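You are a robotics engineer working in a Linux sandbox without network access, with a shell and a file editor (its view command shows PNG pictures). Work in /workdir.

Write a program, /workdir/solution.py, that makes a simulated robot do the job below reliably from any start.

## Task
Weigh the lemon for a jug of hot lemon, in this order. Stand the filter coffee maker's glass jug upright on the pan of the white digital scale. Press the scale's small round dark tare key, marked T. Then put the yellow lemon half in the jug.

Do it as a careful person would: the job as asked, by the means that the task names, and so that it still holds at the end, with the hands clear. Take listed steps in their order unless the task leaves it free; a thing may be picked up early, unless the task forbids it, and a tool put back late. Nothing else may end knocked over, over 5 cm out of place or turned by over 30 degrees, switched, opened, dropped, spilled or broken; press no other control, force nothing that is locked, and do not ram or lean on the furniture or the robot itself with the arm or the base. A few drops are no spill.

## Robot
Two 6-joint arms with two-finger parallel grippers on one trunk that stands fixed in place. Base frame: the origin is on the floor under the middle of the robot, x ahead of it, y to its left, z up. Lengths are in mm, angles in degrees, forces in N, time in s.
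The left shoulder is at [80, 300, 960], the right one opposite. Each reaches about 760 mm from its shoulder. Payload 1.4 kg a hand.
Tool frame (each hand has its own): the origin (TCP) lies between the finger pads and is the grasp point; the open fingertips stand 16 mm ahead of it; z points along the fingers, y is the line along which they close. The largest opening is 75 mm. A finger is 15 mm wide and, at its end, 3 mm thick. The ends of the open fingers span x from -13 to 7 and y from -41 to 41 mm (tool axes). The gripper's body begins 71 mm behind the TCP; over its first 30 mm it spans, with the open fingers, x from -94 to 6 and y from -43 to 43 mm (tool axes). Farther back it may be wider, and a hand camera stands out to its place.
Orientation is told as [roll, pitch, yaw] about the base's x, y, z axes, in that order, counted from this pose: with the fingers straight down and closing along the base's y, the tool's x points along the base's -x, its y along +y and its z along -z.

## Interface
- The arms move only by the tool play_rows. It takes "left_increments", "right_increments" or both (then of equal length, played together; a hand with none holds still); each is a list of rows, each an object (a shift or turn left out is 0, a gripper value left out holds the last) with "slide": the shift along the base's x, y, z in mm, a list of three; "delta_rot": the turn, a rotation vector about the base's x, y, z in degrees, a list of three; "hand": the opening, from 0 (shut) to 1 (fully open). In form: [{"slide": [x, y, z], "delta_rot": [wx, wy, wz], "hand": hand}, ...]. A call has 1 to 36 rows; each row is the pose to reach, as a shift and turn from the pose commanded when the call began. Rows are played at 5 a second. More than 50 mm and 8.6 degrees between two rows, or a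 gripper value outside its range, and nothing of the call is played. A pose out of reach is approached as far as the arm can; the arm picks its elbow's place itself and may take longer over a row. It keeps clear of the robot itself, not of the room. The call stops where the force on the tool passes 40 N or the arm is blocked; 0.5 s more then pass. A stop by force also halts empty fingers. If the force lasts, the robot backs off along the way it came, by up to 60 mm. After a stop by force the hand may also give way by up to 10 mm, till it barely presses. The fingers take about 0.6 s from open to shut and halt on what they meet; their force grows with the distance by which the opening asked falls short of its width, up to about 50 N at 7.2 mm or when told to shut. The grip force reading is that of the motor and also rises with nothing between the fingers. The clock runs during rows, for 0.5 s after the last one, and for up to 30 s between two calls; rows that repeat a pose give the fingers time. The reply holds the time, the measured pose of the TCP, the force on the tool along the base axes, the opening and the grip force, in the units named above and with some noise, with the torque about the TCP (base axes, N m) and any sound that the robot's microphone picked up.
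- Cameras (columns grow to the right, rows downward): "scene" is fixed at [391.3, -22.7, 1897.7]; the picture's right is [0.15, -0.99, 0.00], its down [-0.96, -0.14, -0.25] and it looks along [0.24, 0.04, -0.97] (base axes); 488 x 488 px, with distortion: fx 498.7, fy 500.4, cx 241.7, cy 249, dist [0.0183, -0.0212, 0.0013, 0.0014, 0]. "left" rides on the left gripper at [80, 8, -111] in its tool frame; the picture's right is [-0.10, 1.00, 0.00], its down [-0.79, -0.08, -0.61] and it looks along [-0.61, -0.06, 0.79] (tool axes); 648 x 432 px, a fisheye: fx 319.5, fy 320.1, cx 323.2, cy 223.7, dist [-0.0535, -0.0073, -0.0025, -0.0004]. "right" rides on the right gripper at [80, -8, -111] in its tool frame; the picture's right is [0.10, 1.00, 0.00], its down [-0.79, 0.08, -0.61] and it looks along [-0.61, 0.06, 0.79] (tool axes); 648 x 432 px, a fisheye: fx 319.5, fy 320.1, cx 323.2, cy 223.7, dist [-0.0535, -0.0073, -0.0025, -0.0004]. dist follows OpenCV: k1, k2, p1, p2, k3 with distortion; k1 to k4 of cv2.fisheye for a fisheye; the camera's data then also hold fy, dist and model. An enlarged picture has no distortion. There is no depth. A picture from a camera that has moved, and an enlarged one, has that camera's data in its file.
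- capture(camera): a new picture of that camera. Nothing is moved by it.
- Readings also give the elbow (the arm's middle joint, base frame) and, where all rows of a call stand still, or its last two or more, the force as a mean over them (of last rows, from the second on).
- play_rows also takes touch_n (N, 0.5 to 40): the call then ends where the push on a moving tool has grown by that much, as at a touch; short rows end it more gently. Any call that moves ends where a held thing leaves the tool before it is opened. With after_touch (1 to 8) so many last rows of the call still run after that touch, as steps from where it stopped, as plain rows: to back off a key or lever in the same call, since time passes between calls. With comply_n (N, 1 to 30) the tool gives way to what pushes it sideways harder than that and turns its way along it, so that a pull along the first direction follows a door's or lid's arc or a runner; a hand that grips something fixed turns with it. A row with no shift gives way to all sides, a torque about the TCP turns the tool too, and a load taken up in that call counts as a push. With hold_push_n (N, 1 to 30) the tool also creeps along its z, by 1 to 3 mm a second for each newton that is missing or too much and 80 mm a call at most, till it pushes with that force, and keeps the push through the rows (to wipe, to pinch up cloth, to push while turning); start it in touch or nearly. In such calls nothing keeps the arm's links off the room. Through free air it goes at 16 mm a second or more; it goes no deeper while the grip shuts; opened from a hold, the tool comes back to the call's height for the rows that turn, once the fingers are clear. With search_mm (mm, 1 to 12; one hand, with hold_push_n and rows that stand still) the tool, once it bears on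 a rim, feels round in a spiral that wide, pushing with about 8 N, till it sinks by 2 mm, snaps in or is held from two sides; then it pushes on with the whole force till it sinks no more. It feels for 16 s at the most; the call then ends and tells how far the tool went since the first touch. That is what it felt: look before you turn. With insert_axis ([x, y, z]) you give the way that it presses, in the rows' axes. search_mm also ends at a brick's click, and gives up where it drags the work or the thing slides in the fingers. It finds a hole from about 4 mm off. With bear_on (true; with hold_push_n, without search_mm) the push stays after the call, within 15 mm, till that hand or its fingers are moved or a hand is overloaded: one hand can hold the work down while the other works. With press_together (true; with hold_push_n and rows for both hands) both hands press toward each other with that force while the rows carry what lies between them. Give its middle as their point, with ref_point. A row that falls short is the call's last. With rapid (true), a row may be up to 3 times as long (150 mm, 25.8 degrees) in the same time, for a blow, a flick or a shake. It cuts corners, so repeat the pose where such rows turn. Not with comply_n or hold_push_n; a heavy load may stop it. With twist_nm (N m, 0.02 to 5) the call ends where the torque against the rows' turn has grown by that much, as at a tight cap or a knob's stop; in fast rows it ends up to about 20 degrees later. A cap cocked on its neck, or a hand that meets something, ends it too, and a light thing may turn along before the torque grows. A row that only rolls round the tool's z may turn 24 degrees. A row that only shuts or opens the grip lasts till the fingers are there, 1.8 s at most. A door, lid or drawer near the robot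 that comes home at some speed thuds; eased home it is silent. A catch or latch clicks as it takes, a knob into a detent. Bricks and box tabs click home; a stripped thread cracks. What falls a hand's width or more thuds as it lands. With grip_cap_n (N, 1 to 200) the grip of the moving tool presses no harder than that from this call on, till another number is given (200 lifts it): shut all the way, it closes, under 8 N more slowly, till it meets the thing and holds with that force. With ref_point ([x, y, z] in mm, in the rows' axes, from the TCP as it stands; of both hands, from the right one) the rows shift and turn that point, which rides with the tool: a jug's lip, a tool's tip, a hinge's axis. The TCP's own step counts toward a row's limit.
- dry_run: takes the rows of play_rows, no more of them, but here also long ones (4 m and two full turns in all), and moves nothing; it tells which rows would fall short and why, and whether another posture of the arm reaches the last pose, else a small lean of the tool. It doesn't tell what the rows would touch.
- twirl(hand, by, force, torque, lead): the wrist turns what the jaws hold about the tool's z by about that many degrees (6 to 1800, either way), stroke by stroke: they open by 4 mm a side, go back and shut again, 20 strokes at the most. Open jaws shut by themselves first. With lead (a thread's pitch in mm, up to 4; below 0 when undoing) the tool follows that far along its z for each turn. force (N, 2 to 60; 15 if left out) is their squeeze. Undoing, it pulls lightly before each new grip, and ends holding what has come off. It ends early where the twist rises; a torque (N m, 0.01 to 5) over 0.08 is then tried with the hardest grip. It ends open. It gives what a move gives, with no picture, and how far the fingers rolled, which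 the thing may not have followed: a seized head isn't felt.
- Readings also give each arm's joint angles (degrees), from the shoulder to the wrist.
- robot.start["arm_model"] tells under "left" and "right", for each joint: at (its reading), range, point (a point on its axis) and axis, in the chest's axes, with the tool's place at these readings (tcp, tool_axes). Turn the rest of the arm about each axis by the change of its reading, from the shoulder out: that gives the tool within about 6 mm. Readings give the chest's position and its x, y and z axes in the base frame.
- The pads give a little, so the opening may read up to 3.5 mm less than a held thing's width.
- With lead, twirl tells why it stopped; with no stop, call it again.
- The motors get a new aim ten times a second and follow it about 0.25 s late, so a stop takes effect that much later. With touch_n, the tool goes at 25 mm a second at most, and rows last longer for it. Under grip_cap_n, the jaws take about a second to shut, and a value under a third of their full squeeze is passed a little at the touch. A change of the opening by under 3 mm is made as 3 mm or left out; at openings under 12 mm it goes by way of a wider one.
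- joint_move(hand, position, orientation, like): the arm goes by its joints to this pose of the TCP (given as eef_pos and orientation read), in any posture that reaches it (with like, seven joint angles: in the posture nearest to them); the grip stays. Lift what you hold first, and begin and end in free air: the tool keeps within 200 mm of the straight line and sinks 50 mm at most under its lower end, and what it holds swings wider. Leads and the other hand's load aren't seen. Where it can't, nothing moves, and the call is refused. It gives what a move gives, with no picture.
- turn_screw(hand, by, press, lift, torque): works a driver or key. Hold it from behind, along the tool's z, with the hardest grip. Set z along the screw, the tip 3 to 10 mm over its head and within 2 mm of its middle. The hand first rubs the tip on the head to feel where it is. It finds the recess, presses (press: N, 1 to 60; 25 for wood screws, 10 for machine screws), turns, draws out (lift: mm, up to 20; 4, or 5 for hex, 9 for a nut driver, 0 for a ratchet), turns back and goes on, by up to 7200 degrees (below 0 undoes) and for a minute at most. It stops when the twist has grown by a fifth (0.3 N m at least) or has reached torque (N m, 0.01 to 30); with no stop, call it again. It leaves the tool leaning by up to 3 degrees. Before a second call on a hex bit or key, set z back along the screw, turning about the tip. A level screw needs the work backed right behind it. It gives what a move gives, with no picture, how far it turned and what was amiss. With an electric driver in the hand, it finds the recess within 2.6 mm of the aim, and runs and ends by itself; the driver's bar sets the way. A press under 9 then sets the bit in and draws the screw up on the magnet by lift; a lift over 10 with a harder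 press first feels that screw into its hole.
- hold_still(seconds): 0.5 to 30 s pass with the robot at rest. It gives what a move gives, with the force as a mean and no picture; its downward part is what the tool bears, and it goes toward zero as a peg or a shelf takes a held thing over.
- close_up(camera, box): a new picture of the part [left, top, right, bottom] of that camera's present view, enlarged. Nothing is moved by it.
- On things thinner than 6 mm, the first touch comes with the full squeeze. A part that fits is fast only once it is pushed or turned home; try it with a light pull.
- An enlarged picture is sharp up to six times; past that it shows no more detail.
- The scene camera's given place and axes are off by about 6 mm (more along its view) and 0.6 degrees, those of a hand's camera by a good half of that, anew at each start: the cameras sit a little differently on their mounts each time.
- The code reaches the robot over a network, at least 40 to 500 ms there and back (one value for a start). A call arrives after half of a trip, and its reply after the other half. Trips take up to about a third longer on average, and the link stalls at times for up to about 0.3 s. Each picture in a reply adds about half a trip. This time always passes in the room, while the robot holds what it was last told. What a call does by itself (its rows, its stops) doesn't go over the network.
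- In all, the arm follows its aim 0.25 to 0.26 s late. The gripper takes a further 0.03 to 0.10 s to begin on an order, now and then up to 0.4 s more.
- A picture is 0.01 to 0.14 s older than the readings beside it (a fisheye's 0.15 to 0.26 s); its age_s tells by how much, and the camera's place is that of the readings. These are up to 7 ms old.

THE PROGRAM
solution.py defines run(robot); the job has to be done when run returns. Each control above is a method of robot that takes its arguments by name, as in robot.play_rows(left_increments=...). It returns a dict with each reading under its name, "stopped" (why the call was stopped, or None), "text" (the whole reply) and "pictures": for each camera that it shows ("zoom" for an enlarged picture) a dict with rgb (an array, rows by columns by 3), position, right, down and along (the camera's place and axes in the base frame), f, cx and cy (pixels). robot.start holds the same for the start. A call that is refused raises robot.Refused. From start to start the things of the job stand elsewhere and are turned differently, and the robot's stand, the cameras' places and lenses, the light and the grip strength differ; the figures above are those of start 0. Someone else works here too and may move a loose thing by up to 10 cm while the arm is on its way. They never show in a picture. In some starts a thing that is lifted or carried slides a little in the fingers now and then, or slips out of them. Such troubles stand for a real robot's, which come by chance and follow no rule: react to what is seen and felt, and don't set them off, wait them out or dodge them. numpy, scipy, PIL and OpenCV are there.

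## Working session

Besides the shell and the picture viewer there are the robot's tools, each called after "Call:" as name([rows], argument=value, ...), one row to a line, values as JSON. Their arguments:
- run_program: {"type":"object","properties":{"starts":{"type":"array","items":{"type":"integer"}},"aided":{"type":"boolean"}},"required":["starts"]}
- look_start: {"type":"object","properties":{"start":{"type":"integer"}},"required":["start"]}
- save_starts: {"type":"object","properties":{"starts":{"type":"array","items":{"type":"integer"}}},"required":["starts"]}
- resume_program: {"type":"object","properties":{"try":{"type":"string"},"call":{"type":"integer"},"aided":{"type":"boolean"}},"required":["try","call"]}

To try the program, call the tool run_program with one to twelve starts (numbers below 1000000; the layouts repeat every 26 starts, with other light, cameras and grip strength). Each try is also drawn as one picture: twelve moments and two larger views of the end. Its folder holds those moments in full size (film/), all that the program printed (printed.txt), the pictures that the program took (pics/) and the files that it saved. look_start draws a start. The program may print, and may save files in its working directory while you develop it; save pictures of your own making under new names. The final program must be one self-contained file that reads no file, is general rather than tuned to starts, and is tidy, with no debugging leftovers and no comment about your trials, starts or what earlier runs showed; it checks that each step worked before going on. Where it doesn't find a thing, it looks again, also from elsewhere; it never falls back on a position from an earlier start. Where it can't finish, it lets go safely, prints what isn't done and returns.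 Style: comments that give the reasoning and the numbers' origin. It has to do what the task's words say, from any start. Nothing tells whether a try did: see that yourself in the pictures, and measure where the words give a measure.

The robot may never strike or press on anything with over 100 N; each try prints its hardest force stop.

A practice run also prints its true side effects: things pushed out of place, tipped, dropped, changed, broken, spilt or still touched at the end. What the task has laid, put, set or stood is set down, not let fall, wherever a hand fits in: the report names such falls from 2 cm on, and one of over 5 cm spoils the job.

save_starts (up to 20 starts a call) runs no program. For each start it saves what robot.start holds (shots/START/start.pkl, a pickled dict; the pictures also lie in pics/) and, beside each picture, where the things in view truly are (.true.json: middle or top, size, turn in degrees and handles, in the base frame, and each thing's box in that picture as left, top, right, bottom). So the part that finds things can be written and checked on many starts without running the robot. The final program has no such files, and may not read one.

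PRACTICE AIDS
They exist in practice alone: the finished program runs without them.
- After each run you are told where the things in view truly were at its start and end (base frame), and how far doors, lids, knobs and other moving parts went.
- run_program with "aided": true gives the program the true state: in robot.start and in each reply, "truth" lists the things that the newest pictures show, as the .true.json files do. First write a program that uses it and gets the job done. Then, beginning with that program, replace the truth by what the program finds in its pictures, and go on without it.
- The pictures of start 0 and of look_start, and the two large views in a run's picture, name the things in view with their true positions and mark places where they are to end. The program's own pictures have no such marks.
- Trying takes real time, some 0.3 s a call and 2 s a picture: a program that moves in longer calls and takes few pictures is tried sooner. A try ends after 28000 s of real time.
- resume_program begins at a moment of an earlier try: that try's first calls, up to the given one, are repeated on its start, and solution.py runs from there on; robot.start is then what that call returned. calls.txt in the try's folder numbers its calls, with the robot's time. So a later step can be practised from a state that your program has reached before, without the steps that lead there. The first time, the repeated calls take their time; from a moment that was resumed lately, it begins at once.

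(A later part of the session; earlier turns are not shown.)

```bash
cd /workdir; cat src/a_base.py src/b_things.py
```

```text
"""Weigh a lemon: stand the glass jug on the scale, press the tare key, put the lemon half in.

Seeing. The scale, the jug and the lemon are each described by the outline that they show from
a given eye. That outline is searched for among a picture's edges and then fitted to them, which
gives the thing's place and attitude from one picture.

Moving. The joints are soft and their readings are some degrees off. So commands allow for
friction and load, the hand's true tilt is taken from the room's lines, and every fine move goes
by a fresh picture from the hand that makes it.

Checking. The display tells whether each step has worked: three digits with the jug on the pan
("300 g"), one after the tare key ("0 g") and two with the lemon in the jug ("40 g"). After a
setback the hands put down what they hold, go to rest, and the step begins again with a new look.

Lengths are in mm, angles in degrees and forces in N; places are in the base frame unless said.
"""

from collections import namedtuple

import cv2
import numpy as np
from scipy.optimize import lsq_linear
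from scipy.spatial.transform import Rotation

UP = np.array([0.0, 0.0, 1.0])
FINGERS_DOWN = np.diag([-1.0, 1.0, -1.0])  # tool axes at orientation [0, 0, 0]


class Setback(Exception):
    """An attempt went wrong; the message says how."""


def require(condition, complaint):
    if not condition:
        raise Setback(complaint)


def best_of(options):
    """From pairs of a merit and a choice, the choice with the highest merit; None of none."""
    return max(options, key=lambda option: option[0], default=(0, None))[1]


# ---------------------------------------------------------------- geometry

def turn(vector):
    """Rotation matrix of a rotation vector in degrees."""
    return cv2.Rodrigues(np.radians(np.asarray(vector, float)))[0]


def turn_vector(matrix):
    return Rotation.from_matrix(matrix).as_rotvec(degrees=True)


def unit(v):
    return v / (np.linalg.norm(v, axis=-1, keepdims=True) + 1e-12)


def level(heading):
    """Horizontal unit vector(s) of a heading in degrees."""
    a = np.radians(heading)
    return np.stack([np.cos(a), np.sin(a), 0 * a], -1)


def heading_of(v):
    return float(np.degrees(np.arctan2(v[1], v[0])))


def wrap(angle):
    return (angle + 180) % 360 - 180


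def apart(a, b):
    """Horizontal distance of two points."""
    return float(np.hypot(a[0] - b[0], a[1] - b[1]))


def tool_axes(heading, lean):
    """Fingers leaning from straight down toward a heading, jaws level."""
    return turn(heading * UP) @ turn([0, -lean, 0]) @ FINGERS_DOWN


class Pose:
    """Place and axes (columns) of a thing or a tool in the base frame."""

    def __init__(self, place, axes):
        self.place, self.axes = np.array(place, float), np.array(axes, float)

    @classmethod
    def upright(cls, place, heading):
        return cls(place, turn(heading * UP))

    def to_base(self, points):
        return self.place + np.asarray(points, float) @ self.axes.T

    def to_own(self, points):
        return (np.asarray(points, float) - self.place) @ self.axes

    def shifted(self, shift):
        return Pose(self.place + shift, self.axes)

    def turned(self, vector, about=None):
        about = self.place if about is None else about
        return Pose(about + turn(vector) @ (self.place - about), turn(vector) @ self.axes)

    def way_to(self, goal, stride, angle):
        """Poses on the straight way to the goal, at most so many mm and degrees apart."""
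        shift, swing = goal.place - self.place, turn_vector(goal.axes @ self.axes.T)
        count = int(max(np.linalg.norm(shift) / stride, np.linalg.norm(swing) / angle)) + 1
        return [self.shifted(part * shift).turned(part * swing)
                for part in np.arange(1, count + 1) / count]

    def carrying(self, inner):
        """Base pose of something whose pose is given in this frame."""
        return Pose(self.to_base(inner.place), self.axes @ inner.axes)

    def inverse(self):
        return Pose(-self.place @ self.axes, self.axes.T)

    @property
    def heading(self):
        return heading_of(self.axes[:, 0])

    @property
    def tilt(self):
        return float(np.degrees(np.arccos(np.clip(self.axes[2, 2], -1, 1))))


# ---------------------------------------------------------------- the things
# Sizes are in mm, measured on pictures of the things. An outline function
# gives, for an eye in the thing's own frame, the edges seen from there.

COUNTER = 790.0  # height of the worktop; only where searches are centred

# Scale: origin in the middle of its top, x from the display toward the back.
SCALE_HALF = np.array([110.0, 85.0])
SCALE_HEIGHT = 18.0
PAN = np.array([18.0, 0.0, 0.0])  # middle of the 140 x 146 weighing area
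KEY = np.array([-86.0, -55.0, 3.0])  # middle of the tare key's top
KEY_RADIUS = 9.2
DISPLAY = np.array([-85.4, 0.0, 0.0])
DISPLAY_HALF = np.array([12.0, 30.0])

# Jug: origin in the middle of its foot, x from the handle toward the spout.
JUG_HEIGHT = 129.0
JUG_RADIUS = 61.0
COLLAR_RADIUS, COLLAR_FOOT = 52.2, 102.0
MOUTH_RADIUS = 47.0
GLASS = np.array([[57.7, 8], [61, 57], [50.5, 99]])  # radius, height
HANDLE = np.array([[55, 118], [87, 115.5], [99, 109], [102.6, 96], [100.4, 60],
                   [97.5, 41], [89.6, 35], [72, 32]])  # its middle line, likewise
HANDLE_RADIUS = 8.0

# Lemon half: origin in the middle of its cut face, z through the dome.
LEMON_RADIUS = 25.9
LEMON_WEIGHT = 0.39  # N; the scale shows 40 g

# Hand, in the tool frame.
FULL_OPENING = 75.0
TIP = np.array([5.5, 0.0, 15.0])  # the fingertips' corner that is lowest when they lean
# An open finger as its camera sees it: up the inner edge, over the tip, down the outer.
FINGER = np.array([[-41.4, 37.5, -35], [-7.8, 37.5, 15], [5.4, 37.5, 15.8], [6, 39.8, 15.8],
                   [8, 44, -15], [9, 51.4, -35], [10, 56.5, -50]])


def along(corners, spacing):
    """Evenly spaced points on a polyline."""
    corners = np.asarray(corners, float)
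    run = np.r_[0, np.cumsum(np.linalg.norm(np.diff(corners, axis=0), axis=1))]
    at = np.linspace(0, run[-1], int(run[-1] / spacing) + 2)
    return np.stack([np.interp(at, run, column) for column in corners.T], -1)


def ring(count):
    return level(np.arange(count) * 360 / count)


# Corners of what a thing hides, and the parts of the open hand that come near the worktop.
JUG_HULL = np.r_[JUG_RADIUS * ring(10), JUG_RADIUS * ring(10) + JUG_HEIGHT * UP]
LEMON_HULL = LEMON_RADIUS * np.r_[1.1 * ring(8), 0.7 * ring(8) + UP]
HAND_SIDE = np.r_[FINGER, [[14, 66, -64], [-94, 43, -71], [-94, 43, -101],  # the body
                           [105, 30, -105], [105, 30, -135]]]  # the camera
HAND_HULL = np.r_[HAND_SIDE, HAND_SIDE * [1, -1, 1]]


def edge(points, eye, bright=None):
    """Rows of point, tangent and whether the brighter side is known.

    `bright` points to that side; the tangent is turned so that it tells it.
    """
    tangent = unit(np.gradient(points, axis=0))
    if bright is not None:
        tangent *= np.sign(np.sum(np.cross(tangent, points - eye) * bright, -1))[:, None]
    return np.c_[points, tangent, np.full(len(points), bright is not None)]


def scale_outline(eye):
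    corner = 25.0  # radius of the plate's corners; the plate is 5 thick
    arcs = level(np.add.outer(np.arange(4) * 90, np.linspace(0, 90, 6)))
    middles = np.sign(arcs[:, 2]) * np.r_[SCALE_HALF - corner, 0]
    rim = (middles[:, None] + corner * arcs).reshape(-1, 3)
    rim = along(np.r_[rim, rim[:1]], 8)[:-1]
    outward = np.cross(np.gradient(rim, axis=0), UP)
    rim[:, 2] = np.where(np.sum((eye - rim) * outward, 1) > 0, -5, -0.5)
    spokes = ring(16)
    key = KEY + KEY_RADIUS * spokes
    key[np.sum((eye - key) * spokes, 1) > 0, 2] = 0
    box = np.array([[1, 1, 0], [-1, 1, 0], [-1, -1, 0], [1, -1, 0]]) * np.r_[DISPLAY_HALF, 0]
    sides = [edge(DISPLAY + along([a, b], 8)[1:-1], eye, a + b)
             for a, b in zip(box, np.roll(box, 1, 0))]
    return np.vstack([edge(rim, eye, -outward), edge(key, eye, spokes), *sides])


def body_outline(eye):
    """The jug without its handle: the cream collar, and the dark glass below it."""
    spokes = ring(48)
    facing = spokes @ eye > COLLAR_RADIUS
    top = edge(COLLAR_RADIUS * spokes + JUG_HEIGHT * UP, eye)
    parts = [edge(COLLAR_RADIUS * spokes + COLLAR_FOOT * UP, eye, UP)[facing],
             top if eye[2] > JUG_HEIGHT + 15 else top[facing],
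             edge(52 * spokes + 2 * UP, eye, -UP)[facing][::2]]
    collar = along([[COLLAR_RADIUS, COLLAR_FOOT + 3], [COLLAR_RADIUS, JUG_HEIGHT - 3]], 6)
    for profile in collar, along(GLASS, 7):
        radius, height = profile.T
        flare = np.gradient(radius, height)
        # Where the line of sight grazes a turned surface.
        cosine = (radius + flare * (eye[2] - height)) / np.hypot(*eye[:2])
        for side in -1, 1:
            out = level(heading_of(eye) + side * np.degrees(np.arccos(cosine.clip(-1, 1))))
            parts.append(edge(radius[:, None] * out + height[:, None] * UP, eye))
    return np.vstack(parts)


def jug_outline(eye):
    # The handle is a chain of balls; its outline is what no other ball covers.
    balls = np.insert(along(HANDLE * [-1, 1], 5), 1, 0, axis=1)
    sight = unit(balls - eye)
    course = unit(np.cross(sight, np.cross(np.gradient(balls, axis=0), sight)))
    out = ring(12) @ np.stack([course, np.cross(course, sight), sight], 1)
    border = balls[:, None] + HANDLE_RADIUS * out
    bare = np.linalg.norm(np.cross(unit(border - eye)[:, :, None], balls - eye), axis=3).min(2)
    bare = bare > HANDLE_RADIUS - 0.3
    handle = np.c_[border[bare], np.cross(out, sight[:, None])[bare], np.ones(bare.sum())]
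    body = body_outline(eye)
    beside = np.linalg.norm(np.cross(unit(body[:, None, :3] - eye), balls - eye), axis=2).min(1)
    return np.vstack([body[beside > HANDLE_RADIUS + 1], handle])


def lemon_outline(eye):
    spokes, distance = ring(48), np.linalg.norm(eye)
    sight = eye / distance
    first = unit(np.cross(sight, [0.01, 0, 1]))
    spread = spokes @ np.array([first, np.cross(sight, first), sight])
    sine = LEMON_RADIUS / distance
    dome = LEMON_RADIUS * (np.sqrt(1 - sine ** 2) * spread + sine * sight)
    # The cut's rim is part of the outline where just one face next to it is seen.
    shows = (spokes @ eye > LEMON_RADIUS) == (eye[2] > 0)
    return np.vstack([edge(dome, eye, -spread)[dome[:, 2] > 0],
                      edge(LEMON_RADIUS * spokes, eye, -spokes)[shows]])


def fingers_outline(eye):
    return np.vstack([edge(along(FINGER * flip, 3), eye) for flip in ([1, 1, 1], [1, -1, 1])])


def brightness(rgb):
    """Mostly blue, which parts cream and white from wood, tiles and tinted glass.

    It is logarithmic, so that an edge counts the same in light and in shade.
    """
    return np.log(rgb @ np.float32([0.1, 0.2, 0.7]) + 15)


def yellowness(rgb):
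    """1 to 3 on the lemon, and next to nothing on what is grey, cream or orange."""
    red, green, blue = np.moveaxis(rgb, 2, 0)
    return (green - blue - 0.5 * np.abs(red - green)) / 40


def about_up(angles):
    return np.outer(angles, UP)


# channel: in which its edges are sought. size: radius of its outline.
# enough: share of the outline that has to lie on edges. It is lowest for the jug, whose tinted
#     glass hardly shows against a dark worktop; clutter alone gives 0.2 to 0.3.
# tilt: degrees by which it may be off level. doubts: turns tried around a guess.
# For a search of the whole worktop: the height of its origin there, a rough outline that is
#     tried in each attitude, and the turns from those.
Thing = namedtuple("Thing", "name outline channel size enough tilt doubts "
                            "height rough attitudes turns", defaults=[None] * 4)
SCALE = Thing("scale", scale_outline, brightness, size=140, enough=0.45, tilt=1,
              doubts=about_up([-3, 0, 3]), height=SCALE_HEIGHT, rough=scale_outline,
              attitudes=about_up(range(0, 180, 10)), turns=about_up([-4, 0, 4, 176, 180, 184]))
JUG = Thing("jug", jug_outline, brightness, size=70, enough=0.35, tilt=1,
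            doubts=about_up([-6, 0, 6]), height=25, rough=body_outline,
            attitudes=about_up([0]), turns=about_up(range(-120, 120, 4)))
FLAT_OR_DOME = [0 * UP, [180, 0, 0]]
LEMON = Thing("lemon", lemon_outline, yellowness, size=LEMON_RADIUS, enough=0.4, tilt=30,
              doubts=[*FLAT_OR_DOME, *90 * ring(4)], height=10, rough=lemon_outline,
              attitudes=FLAT_OR_DOME, turns=about_up([0]))
SAME_LEMON = LEMON._replace(doubts=about_up([0]))  # once it is known which way up it lies
FINGERS = Thing("fingers", fingers_outline, brightness, size=60, enough=0.35, tilt=0.01,
                doubts=about_up([0]))
```

```bash
cd /workdir; cat src/c_view.py src/d_arm.py
```

```text
# ---------------------------------------------------------------- pictures

class View:
    """A picture, and the camera that maps the base frame onto it."""

    def __init__(self, picture):
        self.rgb = np.asarray(picture["rgb"], np.float32)
        axes = np.transpose([picture["right"], picture["down"], picture["along"]])
        self.camera = Pose(picture["position"], Rotation.from_matrix(axes).as_matrix())
        self.focal = np.array([picture["f"], picture.get("fy", picture["f"])], float)
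        self.centre = np.array([picture["cx"], picture["cy"]], float)
        self.fisheye = picture.get("model") == "fisheye"
        self.lens = np.array(picture.get("dist", np.zeros(5)), float)
        self.size = np.array(self.rgb.shape[1::-1])
        self.maps = {}
        self.free = np.ones(self.rgb.shape[:2], np.uint8)  # 0 where the own hand is
        self.free[[0, -1]] = self.free[:, [0, -1]] = 0
        if self.fisheye:  # black outside the lens's circle
            rows, columns = np.indices(self.free.shape)
            self.free[np.hypot(columns - self.centre[0], rows - self.centre[1]) > 312] = 0

    def project(self, points):
        x, y, z = np.moveaxis(self.camera.to_own(points), -1, 0)
        if self.fisheye:
            radius = np.hypot(x, y) + 1e-9
            angle = np.minimum(np.arctan2(radius, z), 1.5)
            gain = angle * np.polyval(np.r_[self.lens[3::-1], 1], angle ** 2) / radius
        else:  # the tangential terms come to under half a pixel
            z = np.maximum(z, 1)
            square = np.minimum((x * x + y * y) / z ** 2, 1)
            gain = np.polyval(np.r_[self.lens[1::-1], 1], square) / z
        return np.stack([x * gain, y * gain], -1) * self.focal + self.centre

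    def ray(self, pixels):
        """Directions of pixels in the base frame; the lens's formula is undone by iteration."""
        flat = (np.asarray(pixels, float) - self.centre) / self.focal
        seen = np.linalg.norm(flat, axis=-1, keepdims=True) + 1e-9
        terms, true = np.r_[self.lens[3::-1] if self.fisheye else self.lens[1::-1], 1], seen
        for _ in range(8):
            true = seen / np.polyval(terms, true ** 2)
        angle = true if self.fisheye else np.arctan(true)
        own = np.concatenate([flat / seen * np.sin(angle), np.cos(angle)], -1)
        return own @ self.camera.axes.T

    def sample(self, image, pixels):
        pixels = np.asarray(pixels, np.float32)
        return cv2.remap(image, pixels[..., 0], pixels[..., 1], cv2.INTER_LINEAR)

    def indices(self, pixels):
        """Rows and columns; what lies outside falls on the border, which isn't free."""
        columns, rows = np.moveaxis(np.rint(pixels).astype(int).clip(0, self.size - 1), -1, 0)
        return rows, columns

    def cover(self, points):
        """Mark the part of the picture as hidden that a convex body takes up."""
        rim = np.vstack([along([a, b], 10) for a in points for b in points])
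        hull = cv2.convexHull(self.project(rim).astype(np.int32))
        cv2.fillConvexPoly(self.free, hull, 0)
        cv2.polylines(self.free, [hull], True, 0, 7)

    def slopes(self, channel, blur=0.8):
        smooth = cv2.GaussianBlur(channel(self.rgb), (0, 0), blur)
        return np.dstack(np.gradient(smooth)[::-1])

    def edges(self, outline, pose):
        """An outline's points, their pixels, the normals there and which have a bright side."""
        rows = outline(pose.to_own(self.camera.place))
        points = pose.to_base(rows[:, :3])
        pixels = self.project(points)
        tangent = unit(self.project(points + rows[:, 3:6] @ pose.axes.T) - pixels)
        return points, pixels, tangent[:, ::-1] * [1, -1], rows[:, 6] > 0

    def room_axes(self):
        """The room's three directions as this view has them, by tiles, frames and worktop.

        A straight edge spans a plane with the eye, and that plane holds the edge's direction.
        """
        slopes = self.slopes(brightness, 1.0)
        products = cv2.GaussianBlur(slopes[..., [0, 0, 1]] * slopes[..., [0, 1, 1]], (0, 0), 3)
        xx, xy, yy = np.moveaxis(products, 2, 0)
        straight = np.hypot(xx - yy, 2 * xy)
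        free = cv2.erode(self.free, np.ones((9, 9))) > 0
        rows, columns = np.nonzero(free & (straight > 0.9 * (xx + yy)) & (straight > 0.02 ** 2))
        normal = np.arctan2(2 * xy, xx - yy)[rows, columns] / 2
        pixels, tangent = np.c_[columns, rows], np.c_[-np.sin(normal), np.cos(normal)]
        planes = unit(np.cross(self.ray(pixels), self.ray(pixels + tangent)))
        axes = np.eye(3)
        for width in np.radians([6, 6, 4, 4, 3, 3, 2, 2, 2, 2, 2, 2]):
            miss = (planes @ axes).ravel()
            jacobian = np.cross(axes.T, planes[:, None]).reshape(-1, 3)
            weighted = jacobian.T / (1 + (miss / width) ** 2) ** 2
            step = np.linalg.solve(weighted @ jacobian + 5 * np.eye(3), -weighted @ miss)
            axes = turn(np.degrees(step)) @ axes
        return axes

    def edge_maps(self, channel):
        """For 16 directions, without and with a bright side: has a pixel such an edge near it?

        Clutter has edges everywhere, so only what exceeds the mean around it counts.
        """
        if channel not in self.maps:
            slopes = self.slopes(channel, 1.5)
            steep = np.linalg.norm(slopes, axis=2)
            cosines = np.tensordot(np.float32(ring(16)[:, :2]), slopes, (1, 2)) / (steep + 1e-6)
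            maps = cosines.clip(0) ** 6 * (steep / 0.1).clip(0, 1)
            maps = np.concatenate([np.maximum(maps, np.roll(maps, 8, 0)), maps])
            maps = [cv2.dilate(each, np.ones((5, 5))) for each in maps]
            maps = [each - cv2.blur(each, (41, 41)) for each in maps]
            self.maps[channel] = np.array(maps) * self.free
        return self.maps[channel]

    def search(self, thing, guesses, spread, step=3):
        """The guessed poses, each shifted by up to `spread` mm onto edges; the best first.

        The shifts move or scale the outline by `step` pixels at a time.
        """
        found = []
        for guess in guesses:
            distance = np.linalg.norm(guess.place - self.camera.place)
            sight = unit(guess.place - self.camera.place)
            side = unit(np.cross(sight, self.camera.axes[:, 1]))
            ways = np.array([side, np.cross(sight, side), sight])
            strides = step * distance / self.focal[0] * np.array([1, 1, distance / thing.size])
            counts = np.abs(ways).sum(1) * spread // strides
            lattice = np.stack(np.meshgrid(*(np.arange(-n, n + 1) for n in counts)), -1)
            shifts = lattice.reshape(-1, 3) * strides @ ways
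            shifts = shifts[np.abs(shifts).max(1) <= spread]
            points, _, normals, sided = self.edges(thing.outline, guess)
            layers = np.rint(np.arctan2(*normals.T[::-1]) * 8 / np.pi).astype(int) % 16 + 16 * sided
            rows, columns = self.indices(self.project(points + shifts[:, None]))
            scores = self.edge_maps(thing.channel)[layers, rows, columns].mean(1)
            found.append((scores.max(), guess.shifted(shifts[scores.argmax()])))
        return [pose for _, pose in sorted(found, key=lambda each: -each[0])]

    def fit(self, thing, guess, tilt=None, swivel=30.0):
        """Draw an outline onto the edges near it. Gives the share that agrees, and the pose.

        `tilt` and `swivel` are the degrees by which the guess may be off level and heading.
        """
        slopes, pose, tilt = self.slopes(thing.channel), guess, tilt or thing.tilt
        stiffness = np.array([0.01, 0.01, 0.01, 1 / tilt, 1 / tilt, 1 / swivel])
        for reach in 7, 7, 5, 5, 3, 3, 2, 2:  # pixels
            # Across the outline at each of its points: the nearest clear edge.
            points, pixels, normals, sided = self.edges(thing.outline, pose)
            steps = np.arange(-reach, reach + 0.1, 0.25)
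            crossing = self.sample(slopes, pixels[:, None] + steps[:, None] * normals[:, None])
            rise = np.sum(crossing * normals[:, None], 2)
            rise *= (rise ** 2 / (np.sum(crossing ** 2, 2) + 1e-9)) ** 2  # not edges at an angle
            rise = np.where(sided[:, None], rise, np.abs(rise))
            peaks = (rise >= np.roll(rise, 1, 1)) & (rise >= np.roll(rise, -1, 1))
            peaks[:, [0, -1]] = False
            rise = (rise * peaks / 0.08).clip(0, 1)  # 8 % a pixel is well over the grain
            best = np.argmax(rise * np.exp(-(steps / reach) ** 2), 1)
            seen = self.free[self.indices(pixels)]
            offset, trust = steps[best], rise[np.arange(len(best)), best] * seen
            # Least squares for a shift and a turn, in which points count less the more they miss.
            turns = [np.radians(np.cross(axis, points - pose.place)) for axis in np.eye(3)]
            jacobian = np.transpose([np.sum((self.project(points + move) - pixels) * normals, 1)
                                     for move in [*np.eye(3), *turns]])
            so_far = np.r_[pose.place - guess.place, turn_vector(pose.axes @ guess.axes.T)]
            change = np.zeros(6)
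            for _ in range(6):
                weight = trust / (1 + ((offset - jacobian @ change) / (reach / 3)) ** 2)
                change = np.linalg.solve((jacobian.T * weight) @ jacobian + np.diag(stiffness ** 2),
                                         jacobian.T @ (weight * offset) - stiffness ** 2 * so_far)
            pose = Pose(pose.place + change[:3], turn(change[3:]) @ pose.axes)
        return np.sum(weight) / max(np.sum(seen), 0.5 * len(seen)), pose

    def best(self, thing, poses, **freedom):
        """The best fit from these poses, or None if too little of the outline agrees.

        A half ball shows the same outline in two attitudes; the steep one is the less likely.
        """
        fits = [self.fit(thing, pose, **freedom) for pose in poses]
        return best_of((share - 0.1 * np.sin(np.radians(pose.tilt)) ** 4, pose)
                       for share, pose in fits if share >= thing.enough)

    def locate(self, thing, guess, spread, **freedom):
        """The pose of a thing that is within `spread` mm of the guess, or None."""
        poses = self.search(thing, map(guess.turned, thing.doubts), spread)
        pose = self.best(thing, poses, **freedom)
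        # Along the line of sight the search is coarse; a fit that strays farther is on clutter.
        return pose if pose and np.abs(pose.place - guess.place).max() < spread + 40 else None

    def scan(self, thing, last_seen=None):
        """The pose of a thing anywhere on the worktop within the arms' reach, or None.

        If it was last seen leaning, it is looked for in that attitude, too.
        """
        cells = np.array([[x, y, COUNTER + thing.height]
                          for x in range(450, 951, 100) for y in range(-550, 451, 100)])
        shown = self.free[self.indices(self.project(cells + 30 * UP))] > 0
        cells = cells[shown & (np.linalg.norm(cells - self.camera.place, axis=1) > 150)]
        guesses = [Pose(cell, turn(attitude)) for cell in cells for attitude in thing.attitudes]
        poses = self.search(thing, map(last_seen.turned, thing.doubts), 50) if last_seen else []
        for rough in self.search(thing._replace(outline=thing.rough), guesses, 55, step=4)[:8]:
            poses += self.search(thing, map(rough.turned, thing.turns), 15)[:2]
        # Among so many places, chance agrees with more of an outline than it does in one.
        stricter = thing._replace(enough=thing.enough + 0.06)
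        return self.best(stricter, poses, tilt=3.0 if last_seen else None)

    def digits(self, scale):
        """How many digits the display shows, or None if it can't be read.

        A digit takes 11 mm of the line, and the " g" after them 19 mm.
        """
        across, up = np.meshgrid(np.arange(-28, 28, 0.25), np.arange(-9, 9, 0.25))
        pixels = self.project(scale.to_base(DISPLAY + np.dstack([up, across, 0 * up])))
        patch = self.sample(self.rgb.mean(2), pixels)
        ground = cv2.morphologyEx(patch, cv2.MORPH_CLOSE, np.ones((17, 17)))
        inked = across[0, np.mean(patch < 0.7 * ground, 0) > 0.1]
        count = (np.ptp(inked) - 19) / 11 if inked.size else 0
        return round(count) if count > 0.5 and abs(count - round(count)) < 0.35 else None


# ---------------------------------------------------------------- the arms

class Arm:
    """One arm, driven so that it comes to rest where it is asked to.

    The joints are springs with dry friction, so each one trails its command by
    a fixed angle and gives under a load. Both are added to the command.
    """

    JOINTS = [0, 1, 3, 4, 5, 6]  # the third of the seven readings is a dummy
    # Measured as command minus reading after free moves, shoulder to wrist.
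    TRAIL = np.array([0.2, 0.6, 0.45, 0.43, 0.28, 0.25])  # degrees, at a reach of 470 mm
    TRAIL_GROWTH = np.array([0, 1.8, 1.8, 0, 0, 0]) / 1000  # per mm of reach beyond that
    STIFFNESS = np.array([80.0, 80.0, 80.0, 10.0, 10.0, 10.0])  # N m / rad
    STANDSTILL = 0.08  # degrees; a joint that moves less keeps its trail
    ELBOW_STRAIGHT = 18.0  # the arm is stretched at 14; nearer, it loses a direction

    def __init__(self, robot, side):
        self.robot, self.side, self.reading = robot, side, robot.start
        model = robot.start["arm_model"][side]
        chest = Pose(robot.start["chest position"], np.transpose(robot.start["chest axes"]))
        pick = lambda key: np.array(model[key], float)[self.JOINTS]
        self.zero, self.limits = pick("at"), pick("range")
        self.limits[2, 0] = self.ELBOW_STRAIGHT - 3
        self.pivots, self.spindles = chest.to_base(pick("point")), unit(pick("axis") @ chest.axes.T)
        tool = Rotation.from_matrix(np.transpose(model["tool_axes"])).as_matrix()
        self.zero_pose = chest.carrying(Pose(model["tcp"], tool))
        self.command = self.read_pose  # the pose last commanded, from which rows count
        self.trail = np.zeros(6)  # friction share of that command
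        self.skew = np.eye(3)  # true tool axes in the read ones, from pictures
        self.mount = np.zeros(3)  # true less given camera place, in the tool frame
        self.load = None  # (force on the tool, where it acts in the tool frame)

    # -- kinematics

    def forward(self, joints):
        """Tool pose, and its Jacobian in mm and degrees per degree."""
        axes, shift, pivots, spindles = np.eye(3), np.zeros(3), [], []
        for pivot, spindle, angle in zip(self.pivots, self.spindles, joints - self.zero):
            pivots.append(axes @ pivot + shift)
            spindles.append(axes @ spindle)
            axes = axes @ turn(spindle * angle)
            shift = pivots[-1] - axes @ pivot
        pose = Pose(shift, axes).carrying(self.zero_pose)
        sweep = np.radians(np.cross(spindles, pose.place - pivots))
        return pose, np.hstack([sweep, spindles]).T

    def solve(self, pose, joints):
        """Joint angles nearest to a read-frame pose, and by how many mm they miss it."""
        weight = np.array([1, 1, 1, 3, 3, 3.0])  # a degree counts as 3 mm
        for _ in range(40):
            now, jacobian = self.forward(joints)
            miss = weight * np.r_[pose.place - now.place, turn_vector(pose.axes @ now.axes.T)]
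            if np.linalg.norm(miss) < 0.02:
                break
            step = lsq_linear(weight[:, None] * jacobian, miss, self.limits.T - joints, "bvls").x
            joints = joints + step / max(1, np.abs(step).max() / 15)
        return joints, np.linalg.norm(miss)

    def as_read(self, pose):
        return Pose(pose.place, pose.axes @ self.skew.T)

    def reaches(self, pose, spare=0.0):
        """Whether the pose can be taken, and also one that lies `spare` mm farther out."""
        outward = spare * level(self.bearing(pose.place))
        joints, miss = self.solve(self.as_read(pose.shifted(outward)), self.zero)
        room = np.minimum(joints - self.limits[:, 0], self.limits[:, 1] - joints)
        return miss < 0.5 and room.min() > 3

    def elbow_at(self, pose):
        """The elbow's bend in that pose. The straighter the arm, the less steadily it moves."""
        return self.solve(self.as_read(pose), self.zero)[0][2]

    def bearing(self, place):
        """Heading from the shoulder to a place: the one that reaches farthest."""
        return heading_of(place - self.pivots[0])

    # -- readings

    def read(self, name):
        return np.array(self.reading[f"{self.side}_{name}"], float)

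    @property
    def read_pose(self):
        axes = Rotation.from_euler("xyz", self.read("orientation"), degrees=True).as_matrix()
        return Pose(self.read("eef_pos"), axes @ FINGERS_DOWN)

    @property
    def pose(self):
        read = self.read_pose
        return Pose(read.place, read.axes @ self.skew)

    @property
    def joints(self):
        return self.solve(self.read_pose, self.read("joint angles")[self.JOINTS])[0]

    @property
    def opening(self):
        return float(self.read("grip_width"))

    @property
    def holds(self):
        """Whether the fingers press on something; the thinnest, the jug's handle, reads 12."""
        return self.opening > 8 and self.read("grip_force") > 4

    # -- the hand's camera

    def view(self, picture):
        """A picture of this hand's camera, with the errors known so far taken out."""
        view, pose = View(picture), self.pose
        on_hand = self.read_pose.inverse().carrying(view.camera).shifted(self.mount)
        view.camera = pose.carrying(on_hand)
        return view

    def capture(self):
        return self.view(self.robot.capture(camera=self.side)["pictures"][self.side])

    def look(self):
        """A new view, in which the hand's own fingers and body are masked."""
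        view = self.capture()
        finger = np.r_[FINGER, [[14, 66, -64], [-50, 37.5, -75]]]
        finger[:, 1] -= (FULL_OPENING - self.opening) / 2
        body = np.array([[x, y, z] for x, z in ((12, -66), (-20, -110)) for y in (-55, 55)])
        for part in finger, finger * [1, -1, 1], body:
            view.cover(self.pose.to_base(part))
        return view

    def level_look(self, heading_too=False):
        """A new view, whose room lines also tell how the hand truly hangs.

        The readings miss that by up to 8 degrees, differently in each posture. The heading is
        only taken from afar: the coffee maker stands askew, and its lines would spoil it.
        """
        view = self.look()
        error = turn_vector(view.room_axes()) * [1, 1, heading_too]
        self.skew = self.read_pose.axes.T @ turn(-error) @ self.pose.axes
        view.camera = view.camera.turned(-error, about=self.pose.place)
        return view

    def close_up(self, box):
        return self.view(self.robot.close_up(camera=self.side, box=box)["pictures"]["zoom"])

    def calibrate(self):
        """Learn from the open fingers how the camera sits on the hand."""
        fingers = self.capture().locate(FINGERS, self.pose, 10, swivel=0.01)
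        if fingers is not None:
            self.mount = self.mount - self.pose.to_own(fingers.place)

    # -- motion

    def go_by_joints(self, pose):
        """The one call with an absolute aim, so the command is known exactly afterwards."""
        pose = self.as_read(pose)
        angles = Rotation.from_matrix(pose.axes @ FINGERS_DOWN).as_euler("xyz", degrees=True)
        self.reading = self.robot.joint_move(
            hand=self.side, position=pose.place.tolist(), orientation=angles.tolist(),
            like=self.read("joint angles").tolist())
        self.command, self.trail = pose, np.zeros(6)

    def play(self, commands, opening=None, **options):
        """Command these read-frame poses, a row or more each. Tells whether all were played."""
        commands = [pose for start, goal in zip([self.command] + commands, commands)
                    for pose in start.way_to(goal, 45, 8)]
        for first in range(0, len(commands), 36):
            rows = []
            for pose in commands[first:first + 36]:
                rows.append({"slide": (pose.place - self.command.place).tolist(),
                             "delta_rot": turn_vector(pose.axes @ self.command.axes.T).tolist()})
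                if opening is not None:
                    rows[-1]["hand"] = opening / FULL_OPENING
            self.reading = self.robot.play_rows(**{f"{self.side}_increments": rows}, **options)
            self.command = pose
            if self.reading["stopped"] or "out of reach" in self.reading["text"]:
                self.command, self.trail = self.read_pose, np.zeros(6)  # as the robot then has it
                return False
        return True

    def friction(self, joints):
        reach = apart(self.forward(joints)[0].place, self.pivots[0])
        return self.TRAIL + self.TRAIL_GROWTH * max(reach - 470, 0)

    def commanded(self, joints, push=None):
        """The command under which the arm rests at these joint angles."""
        pose, jacobian = self.forward(joints)
        wrench = np.zeros(6)
        for force, where in filter(None, [self.load, push]):
            wrench += np.r_[force, np.cross(pose.axes @ where, force) / 1000]
        torque = np.degrees(jacobian[:3]).T @ wrench[:3] / 1000 + jacobian[3:].T @ wrench[3:]
        give = np.degrees(torque / self.STIFFNESS)
        return self.forward(np.clip(joints + self.trail - give, *self.limits.T))[0]

    def move(self, *poses, speed=120.0, opening=None):
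        """Go through the poses on straight lines, at so many mm a second (five rows)."""
        corners, path = [self.read_pose, *map(self.as_read, poses)], [self.joints]
        for start, goal in zip(corners, corners[1:]):
            for pose in start.way_to(goal, speed / 5, 5):
                joints, miss = self.solve(pose, path[-1])
                path.append(joints)
        require(miss < 10, "a pose is out of reach")
        # Ease to the end: a joint that arrives fast runs on, and friction then holds it there.
        while np.abs(path[-1] - path[-2]).max() > 0.6:
            path.insert(-1, (path[-1] + path[-2]) / 2)
        anchor, commands = path[0].copy(), []  # anchor: where each joint last moved
        for joints in path[1:]:
            moved = np.abs(joints - anchor) > self.STANDSTILL
            self.trail[moved] = (np.sign(joints - anchor) * self.friction(joints))[moved]
            anchor[moved] = joints[moved]
            commands.append(self.commanded(joints))
        arrived = self.play(commands + commands[-1:], opening)
        require(arrived, self.reading["stopped"] or "the arm fell short")

    def push_down(self, force, where):
        """Bear straight down with a point of the tool, rising by 2 N a row."""
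        joints = self.joints
        sinking = -self.forward(joints)[1][2]  # mm for each degree of a joint
        moving = np.abs(sinking) > 1
        self.trail[moving] = (np.sign(sinking) * self.friction(joints))[moving]
        steps = np.arange(2.0, force + 1.9, 2.0).clip(max=force)
        commands = [self.commanded(joints, (f * UP, where)) for f in steps]
        self.play(commands + commands[-1:])

    def grip(self, opening, force=None):
        options = {} if force is None else {"grip_cap_n": force}
        self.play([self.command] * 3, opening, **options)

    def lower(self):
        """Go down till what is held bears, which shows in the hand staying over its aim."""
        aim = self.pose
        while self.pose.place[2] - aim.place[2] < 7:  # about 1 N
            aim = aim.shifted(-7 * UP)
            self.move(aim, speed=25)

    def set_down(self):
        """Lower what is held till it touches; a light grip then lets it swing onto its foot."""
        self.lower()
        self.grip(0, force=8)
        self.load = None
        self.lower()

    def relax(self):
        """Take the spring out of the arm: it stays where it is, and stops pressing."""
        self.load, self.trail = None, np.zeros(6)
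        self.play([self.read_pose])

    def release(self):
        self.relax()  # or the arm would jump as the fingers open
        self.grip(FULL_OPENING)
```

```bash
cd /workdir; ls dev; ls runs | tail -30; cat dev/hook.py dev/inj.sh dev/inj.py dev/probe.py dev/ed.py dev/sum.py
```

```text
SV.pkl
a.png
amb.py
b.png
build.sh
cam.py
dbg.py
ed.py
ends.py
head.py
ho.py
hook.py
inj.py
inj.sh
injj.py
injj.sh
j.py
keys.py
kin.py
l.py
lay.py
m0.png
m1.py
m12.png
m2.py
m24.png
m3.py
m4.py
m5.py
m6.py
margin.py
mont.py
o.py
ov.py
p.py
probe.py
rel.py
show.sh
solution_36of36.py
solution_run038.py
src_ctx4
src_ctx6a
src_ctx7a
src_ctx7b
src_ctx8a
src_ctx8b
st.py
sum.py
t0.py
t1.py
t10.py
t11.py
t12.py
t2.py
t3.py
t4.py
t5.py
t6.py
t7.py
t8.py
t9.py
v1.py
v2.py
v3.py
x1.py
x2.py
x3.py
x4.py
x5.py
x6.py
y1.py
y2.py
y3.py
y4.py
y5.py
y6.py
y7.py
y8.py
y9.py
yel.py
034_start7043
034_start77003
034_start98765
034_start9901
035_start13377
036_start13377
036_start220
036_start232
036_start233
036_start60606
036_start77003
037_start13377
037_start225
037_start232
037_start77003
038_start5200
038_start5201
038_start5202
038_start5203
038_start5204
038_start5205
038_start5206
038_start5207
038_start5208
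038_start5209
038_start5210
038_start5211
039_start5210
040_start5210
041_start5210


# ==== dev hook
import pickle, traceback, time
np.set_printoptions(precision=1, suppress=True, linewidth=200)
_L = open('log.txt', 'w'); _views = []; _moves = []; _T = {}; _ims = []
def _log(*a): print(*a, file=_L, flush=True)
_INJ = dict(armed=False, left=0, near=50, span=8, jugs=0, carrying=False, p=0, leg=1000)
class _Robot:
    def __init__(s, r): s._r = r; s.n = 0; s.pic = None
    def __getattr__(s, k):
        v = getattr(s._r, k)
        if not callable(v) or k == 'Refused': return v
        def f(**kw):
            hit = False
            if k == 'play_rows' and _INJ['jugs'] > 0 and _INJ['carrying']:
                (key, rows), = [(a, b) for a, b in kw.items() if a.endswith('increments')]
                if 25 < np.linalg.norm(rows[-1]['slide'][:2]) < _INJ['leg'] and _INJ['rng'].random() < _INJ['p']:
                    n = int(_INJ['rng'].integers(0, max(len(rows) - 3, 1))); hit = True; _INJ['jugs'] -= 1; _INJ['carrying'] = False
                    kw = {key: [dict(r, hand=0.3) if i >= n else r for i, r in enumerate(rows[:n + 3])]}
                    _log('INJECT jug row', n, 'of', len(rows), _tr('jug'))
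            if k == 'play_rows' and _INJ['armed']:
                _INJ['armed'] = False; rows = kw['right_increments']; hit = True
                far = [i for i, r in enumerate(rows) if np.linalg.norm(np.subtract(r['slide'], rows[-1]['slide'])) > _INJ['near']]
                n = int(_INJ['rng'].integers(max(far[-1] - _INJ['span'], 0), far[-1] + 1))
                kw = dict(right_increments=[dict(r, hand=0.9) if i >= n else r for i, r in enumerate(rows[:n + 3])])
                _log('INJECT row', n, 'of', len(rows))
            r = v(**kw); s.n += 1
            if hit and _INJ['p']: s._r.play_rows(**{list(kw)[0]: [dict(hand=0.0)] * 3})
            if hit: r = dict(r, stopped='injected')
            for t in r.get('truth') or []: _T[t['name']] = t
            if r.get('pictures'): s.pic = list(r['pictures'].values())[0]
            if r['stopped']: _log('  STOP', r['stopped'][:150])
            for l in r['text'].split('\n'):
                if l.startswith('heard') or 'out of reach' in l: _log('  ', s.n, l[:200])
            return r
        return f
def _tr(name):
    t = _T.get({'jug': 'coffee jug', 'scale': 'kitchen scale', 'lemon': 'lemon half'}.get(name))
    if not t: return ''
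    if name == 'jug':
        return f"true {np.array(t['centre'][:2]) + 24.5 * level(t['yaw'] + 180)[:2]} z {t['foot_top_z']} h {wrap(t['yaw'] + 180)} tilt {t['tilt']}"
    return f"true {t['centre']} {t['yaw']} tilt {t['tilt']}"
_best = View.best
def best(s, thing, poses, **k):
    poses = list(poses)
    share, pose = max((s.fit(thing, p, **k) for p in poses), key=lambda e: (e[0] >= thing.enough, e[0] - 0.1 * np.sin(np.radians(e[1].tilt)) ** 4), default=(0, None))
    _log(f'  see #{_R.n} v{len(_views)} {thing.name} {share:.2f}', *([] if pose is None else [pose.place, f'h {pose.heading:.1f} tilt {pose.tilt:.1f}']), _tr(thing.name), '' if share >= thing.enough else 'NONE')
    _views.append(dict(n=_R.n, pic=_R.pic, cam=(s.camera.place, s.camera.axes), free=np.packbits(s.free), thing=thing.name, share=share, k=k,
                       pose=pose and (pose.place, pose.axes), guess=getattr(s, 'guess', None), truth=dict(_T)))
    return pose if share >= thing.enough else None
View.best = best
_loc = View.locate
def locate(s, thing, guess, spread, **k):
    s.guess = (guess.place, guess.axes, spread); return _loc(s, thing, guess, spread, **k)
View.locate = locate
_dig = View.digits
def digits(s, scale):
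    d = _dig(s, scale); _log('  digits', _R.n, d)
    _views.append(dict(n=_R.n, pic=_R.pic, cam=(s.camera.place, s.camera.axes), free=np.packbits(s.free), thing='digits', share=d or 0, pose=(scale.place, scale.axes), truth=dict(_T)))
    return d
View.digits = digits
def _wrap_arm(name):
    f = getattr(Arm, name)
    def g(a, *p, **k):
        j0 = a.joints
        try: return f(a, *p, **k)
        finally:
            goal = p[-1] if isinstance(p[-1], Pose) else None
            _log(f'{a.side[0]} {name} #{_R.n} t{a.reading.get("clock")}', a.pose.place, f'h {heading_of(a.pose.axes[:, 2]):.0f}',
                 *([p[0]] if goal is None else ['err', a.pose.place - goal.place, turn_vector(a.pose.axes @ goal.axes.T)]), 'F', a.read('wrist_force'), 'g', a.opening, a.read('grip_force'))
            if a.command is not None: _moves.append((a.side, name, j0, a.joints, a.solve(a.command, a.joints)[0], a.trail.copy(), a.load))
    setattr(Arm, name, g)
for _n in 'move push_down grip go_by_joints'.split(): _wrap_arm(_n)
_jos = Job.jug_on_scale
def jos(s, *a, **k):
    p = _jos(s, *a, **k); o = ''
    if 'coffee jug' in _T and 'kitchen scale' in _T:
        t, c = _T['coffee jug'], _T['kitchen scale']
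        o = f"true {np.array(t['centre'][:2]) + 24.5 * level(t['yaw'] + 180)[:2] - c['centre'][:2]} low {t['foot_top_z'][0] - 808} mid {t['centre'][2] - 64 - 808} tilt {t['tilt']}"
    _log('  REL', p.place, f'tilt {p.tilt:.1f}', o); return p
Job.jug_on_scale = jos
_lij = Job.lemon_in_jug
def lij(s):
    r = _lij(s); _log('  INJUG', r, _R.n, _tr('lemon'))
    _views.append(dict(n=_R.n, pic=_R.pic, cam=(np.zeros(3), np.eye(3)), free=None, thing='injug', share=float(r), pose=None, truth=dict(_T), scale=(s.scale.place, s.scale.axes), stood=(s.stood.place, s.stood.axes))); return r
Job.lemon_in_jug = lij
_dl = Job.draw_lemon_in
def dl(s, a, l):
    _log('RAKE', l.place); p = _dl(s, a, l); _log('  to', p.place); return p
Job.draw_lemon_in = dl
_drop = Job.drop_lemon
def drop(s, a, h):
    if _INJ['left'] > 0: _INJ['left'] -= 1; _INJ['armed'] = True
    return _drop(s, a, h)
Job.drop_lemon = drop
_carry = Job.carry_jug
def carry(s, a, h):
    _INJ['carrying'] = True
    try: return _carry(s, a, h)
    finally: _INJ['carrying'] = False
Job.carry_jug = carry
_si = Setback.__init__
def si(s, *a): _log('SETBACK', *a); _si(s, *a)
Setback.__init__ = si
_run = run
def run(robot):
    global _R
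    _R = _Robot(robot); _INJ['rng'] = np.random.default_rng(int(abs(robot.start['left_eef_pos'][0] * 1000 + robot.start['right_eef_pos'][1] * 77)))
    try: _run(_R)
    except Exception as e:
        _log(traceback.format_exc()); print('EXC', repr(e)[:200])
    finally:
        pickle.dump(({k: v for k, v in robot.start.items() if k != 'pictures'}, _views, _moves), open('log.pkl', 'wb'))
sh /workdir/dev/build.sh; cat >> /workdir/solution.py <<X
_INJ['left'] = $1; ATTEMPTS = $1 + 8
import builtins
def print(*a, **k):
    if k or not str(a[0]).startswith('Setback'): builtins.print(*a, **k)
X
import sys,glob,re
for d in sorted(glob.glob(f'/workdir/runs/{sys.argv[1]}_*'),key=lambda x:int(x.split('start')[1])):
    TX=re.sub(r'\.0\b','',open(d+'/log.txt').read()); L=TX.split('\n'); o=[]; sc=None
    for l in L:
        m=re.search(r'scale .*true \[(\d+), (\S+),',l)
        if m and not sc: sc=int(m[1]),int(m[2])
        m=re.search(r'INJUG (\w+) (\d+) true \[(\d+), (\S+), (\d+)\] \S+ tilt (\d+)',l)
        if m: o.append(f'\n  #{m[2]} ({int(m[3])-sc[0]},{int(m[4])-sc[1]},{m[5]}) t{m[6]}'+(' IN' if m[1]=='True' else ''))
        if l.startswith('INJECT'): o.append('drop')
        if l.startswith('RAKE'): o.append('rake')
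        if l.startswith('SETBACK') and 'injected' not in l: o.append('!'+l[8:60])
        m=re.match(r'r grip #\d+.*\] h (\S+) 0 F.* g (\S+)',l)
        if m and float(m[2])>20: o.append(f'h{m[1]}g{m[2]}')
        if l.startswith('Traceback'): o.append('EXC')
    print(d.split('start')[1],sc,'end',re.findall(r'scale .*true \[(\d+), (\S+),.*\] (\S+)',TX)[-1],' '.join(o))
from PIL import Image
def run(robot):
    s = robot.start
    print({k: s[k] for k in s if k.startswith('right_') and k.split('_',1)[1] in ('eef_pos','orientation','joint angles','wrist_force')})
    r = robot.close_up(camera="scene", box=[170, 170, 400, 400])
    for t in r.get('truth') or []:
        if t['name'] in ('coffee jug', 'lemon half'): print(t['name'], t['centre'], t['yaw'], t['tilt'])
    Image.fromarray(r['pictures']['zoom']['rgb']).save('probe.png')
def edit(p,*pairs):
    s=open('/workdir/'+p).read()
    for a,b in pairs:
        assert s.count(a)==1,(p,a,s.count(a)); s=s.replace(a,b)
    open('/workdir/'+p,'w').write(s)
def between(p,a,b):
    s=open('/workdir/'+p).read(); i=s.index(a); return s[i:s.index(b,i)]
import sys,glob,re,pickle,numpy as np
for d in sorted(glob.glob(f'/workdir/runs/{sys.argv[1]}_*'),key=lambda x:int(x.split('start')[1])):
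    L=open(d+'/log.txt').read().split('\n'); o=[]
    sh={}
    for l in L:
        m=re.match(r'  see #(\d+) v(\d+) (\w+) ([\d.]+)',l)
        if m: sh.setdefault(m[3],[]).append(float(m[4]))
        if l.startswith('SETBACK') or l.startswith('RAKE') or 'heard' in l or 'NONE' in l: o.append(re.sub(r'\s+',' ',l.replace('heard: ','').replace('SETBACK','!'))[:70].strip())
        m=re.match(r'(\w) grip #(\d+).*\] h \S+ (\S+) F.* g (\S+) (\S+)',l)
        if m and m[3]=='0' and not(9.5<float(m[5])<12 and float(m[4])<20): o.append(f'{m[1]}g#{m[2]}:{m[4]}')
    print(d.split('start')[1],{k:min(v) for k,v in sh.items()},' | '.join(o))
```

```bash
cd /workdir; ls runs/039_start5210 runs/040_start5210 runs/041_start5210 runs/041_start5210/film runs/038_start5210; sed -n 80,135p runs/038_start5210/calls.txt | cut -c1-220; cat runs/038_start5210/printed.txt; cat dev/lay.py
```

```text
runs/038_start5210:
calls.txt
film.png
printed.txt
solution.py

runs/039_start5210:
calls.txt
film
film.png
pics
printed.txt
probe.png
solution.py

runs/040_start5210:
calls.txt
film
film.png
pics
printed.txt
probe.png
solution.py

runs/041_start5210:
calls.txt
film
film.png
pics
printed.txt
probe.png
solution.py

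runs/041_start5210/film:
00_121s.png
01_121s.png
02_121s.png
03_133s.png
04_133s.png
05_133s.png
06_133s.png
07_133s.png
08_133s.png
09_138s.png
10_138s.png
11_138s.png
80 116.6 s capture
81 116.8 s capture
82 119.3 s capture
83 119.6 s close_up
84 120.8 s play_rows
85 120.9 s capture
86 125.4 s play_rows
87 125.5 s capture
88 132.6 s play_rows
89 132.7 s capture
90 135.3 s play_rows
91 135.4 s capture
92 137.5 s play_rows
93 142.3 s play_rows
94 144.7 s play_rows
95 150.3 s play_rows
96 150.3 s capture
97 153.7 s play_rows
98 153.8 s capture
99 156.0 s play_rows
100 156.1 s capture
101 157.5 s play_rows
102 158.4 s play_rows
103 159.2 s play_rows
104 162.0 s play_rows
105 163.8 s play_rows
106 167.6 s play_rows
107 168.4 s play_rows
108 170.0 s play_rows
109 172.1 s play_rows
110 175.5 s play_rows
111 176.3 s joint_move
112 176.4 s capture
113 176.6 s capture
114 178.8 s capture
115 179.1 s close_up
116 180.2 s play_rows
117 180.2 s capture
118 184.3 s play_rows
119 184.4 s capture
120 188.5 s play_rows
121 188.6 s capture
122 190.8 s play_rows
123 190.8 s capture
124 192.4 s play_rows
125 193.3 s play_rows
126 194.1 s play_rows
127 197.5 s play_rows
128 199.3 s play_rows
129 202.3 s play_rows
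130 203.1 s play_rows
131 204.7 s play_rows
132 206.9 s play_rows
133 210.2 s play_rows
134 211.1 s joint_move
135 211.2 s capture
Setback in putting the lemon in the jug: the lemon has been moved
Setback in putting the lemon in the jug: stopped in row 11 (right hand): the held thing left the tool; the commanded pose is now the measured one
Setback in putting the lemon in the jug: stopped in row 12 (right hand): the held thing left the tool; the commanded pose is now the measured one
Setback in putting the lemon in the jug: the jug isn't seen where it should be
Setback in putting the lemon in the jug: the jug isn't seen where it should be
Setback in putting the lemon in the jug: stopped in row 15 (right hand): the held thing left the tool; the commanded pose is now the measured one
Done: the jug stands on the tared scale, with the lemon in it.
exec(open('/workdir/dev/p.py').read())
import json,glob,time
class R: pass
for k in range(26):
    st=pickle.load(open(f'/workdir/shots/{k}/start.pkl','rb'))
    T={t['name']:t for f in glob.glob(f'/workdir/shots/{k}/pics/*.true.json') for t in json.load(open(f))['things']}
    r=R(); r.start=st; j=Job(r)
    t=T['coffee jug']; h=wrap(t['yaw']+180); j.jug=Pose.upright(np.r_[np.array(t['centre'][:2])+24.5*level(h)[:2],828],h); j.hot_plate=j.jug.place
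    j.scale=Pose.upright(np.r_[T['kitchen scale']['centre'][:2],808],0)
    t0=time.time(); arm,spot=j.plan_carry(); t1=time.time()-t0
    out=j.out_of_machine().place; goal=j.scale.to_base(spot.place)
    m=T.get('filter coffee maker',dict(centre=j.hot_plate+[25,-40,0],yaw=-148,size=[150,255])); M=Pose.upright(m['centre'],m['yaw'])
    P=M.to_own(along([out,goal],5))[:,:2]; d=np.linalg.norm((np.abs(P)-np.array(m['size'][:2])/2).clip(0),axis=1)
    l=np.array(T['lemon half']['centre']); L=Pose.upright(np.r_[l[:2],790],0)
    j.jug=j.scale.carrying(Pose.upright(PAN,spot.heading)); t0=time.time()
    hand=j.lemon_grip(j.right,L); t2=time.time()-t0; back=-level(heading_of(hand.axes[:,2]))
    room=min(j.room_for(p) for p in REST['right'].way_to(hand.shifted(85*UP+60*back),10,5))
    ab=j.in_mouth(j.right,35)
    print(k,'edge',j.hot_plate[0].round()-271,'scale',j.scale.place[:2],'hand-over' if spot.place[2]<0 else '','machine',d[0].round(),d.min().round(),'lemon',l[:2],'rad',round(apart(l,j.right.pivots[0])),'from pan',round(apart(l,j.jug.place)),'room',round(j.room_for(hand)),round(room),'mouth lean',round(180-ab.tilt),f'{t1:.2f} {t2:.2f}')
```

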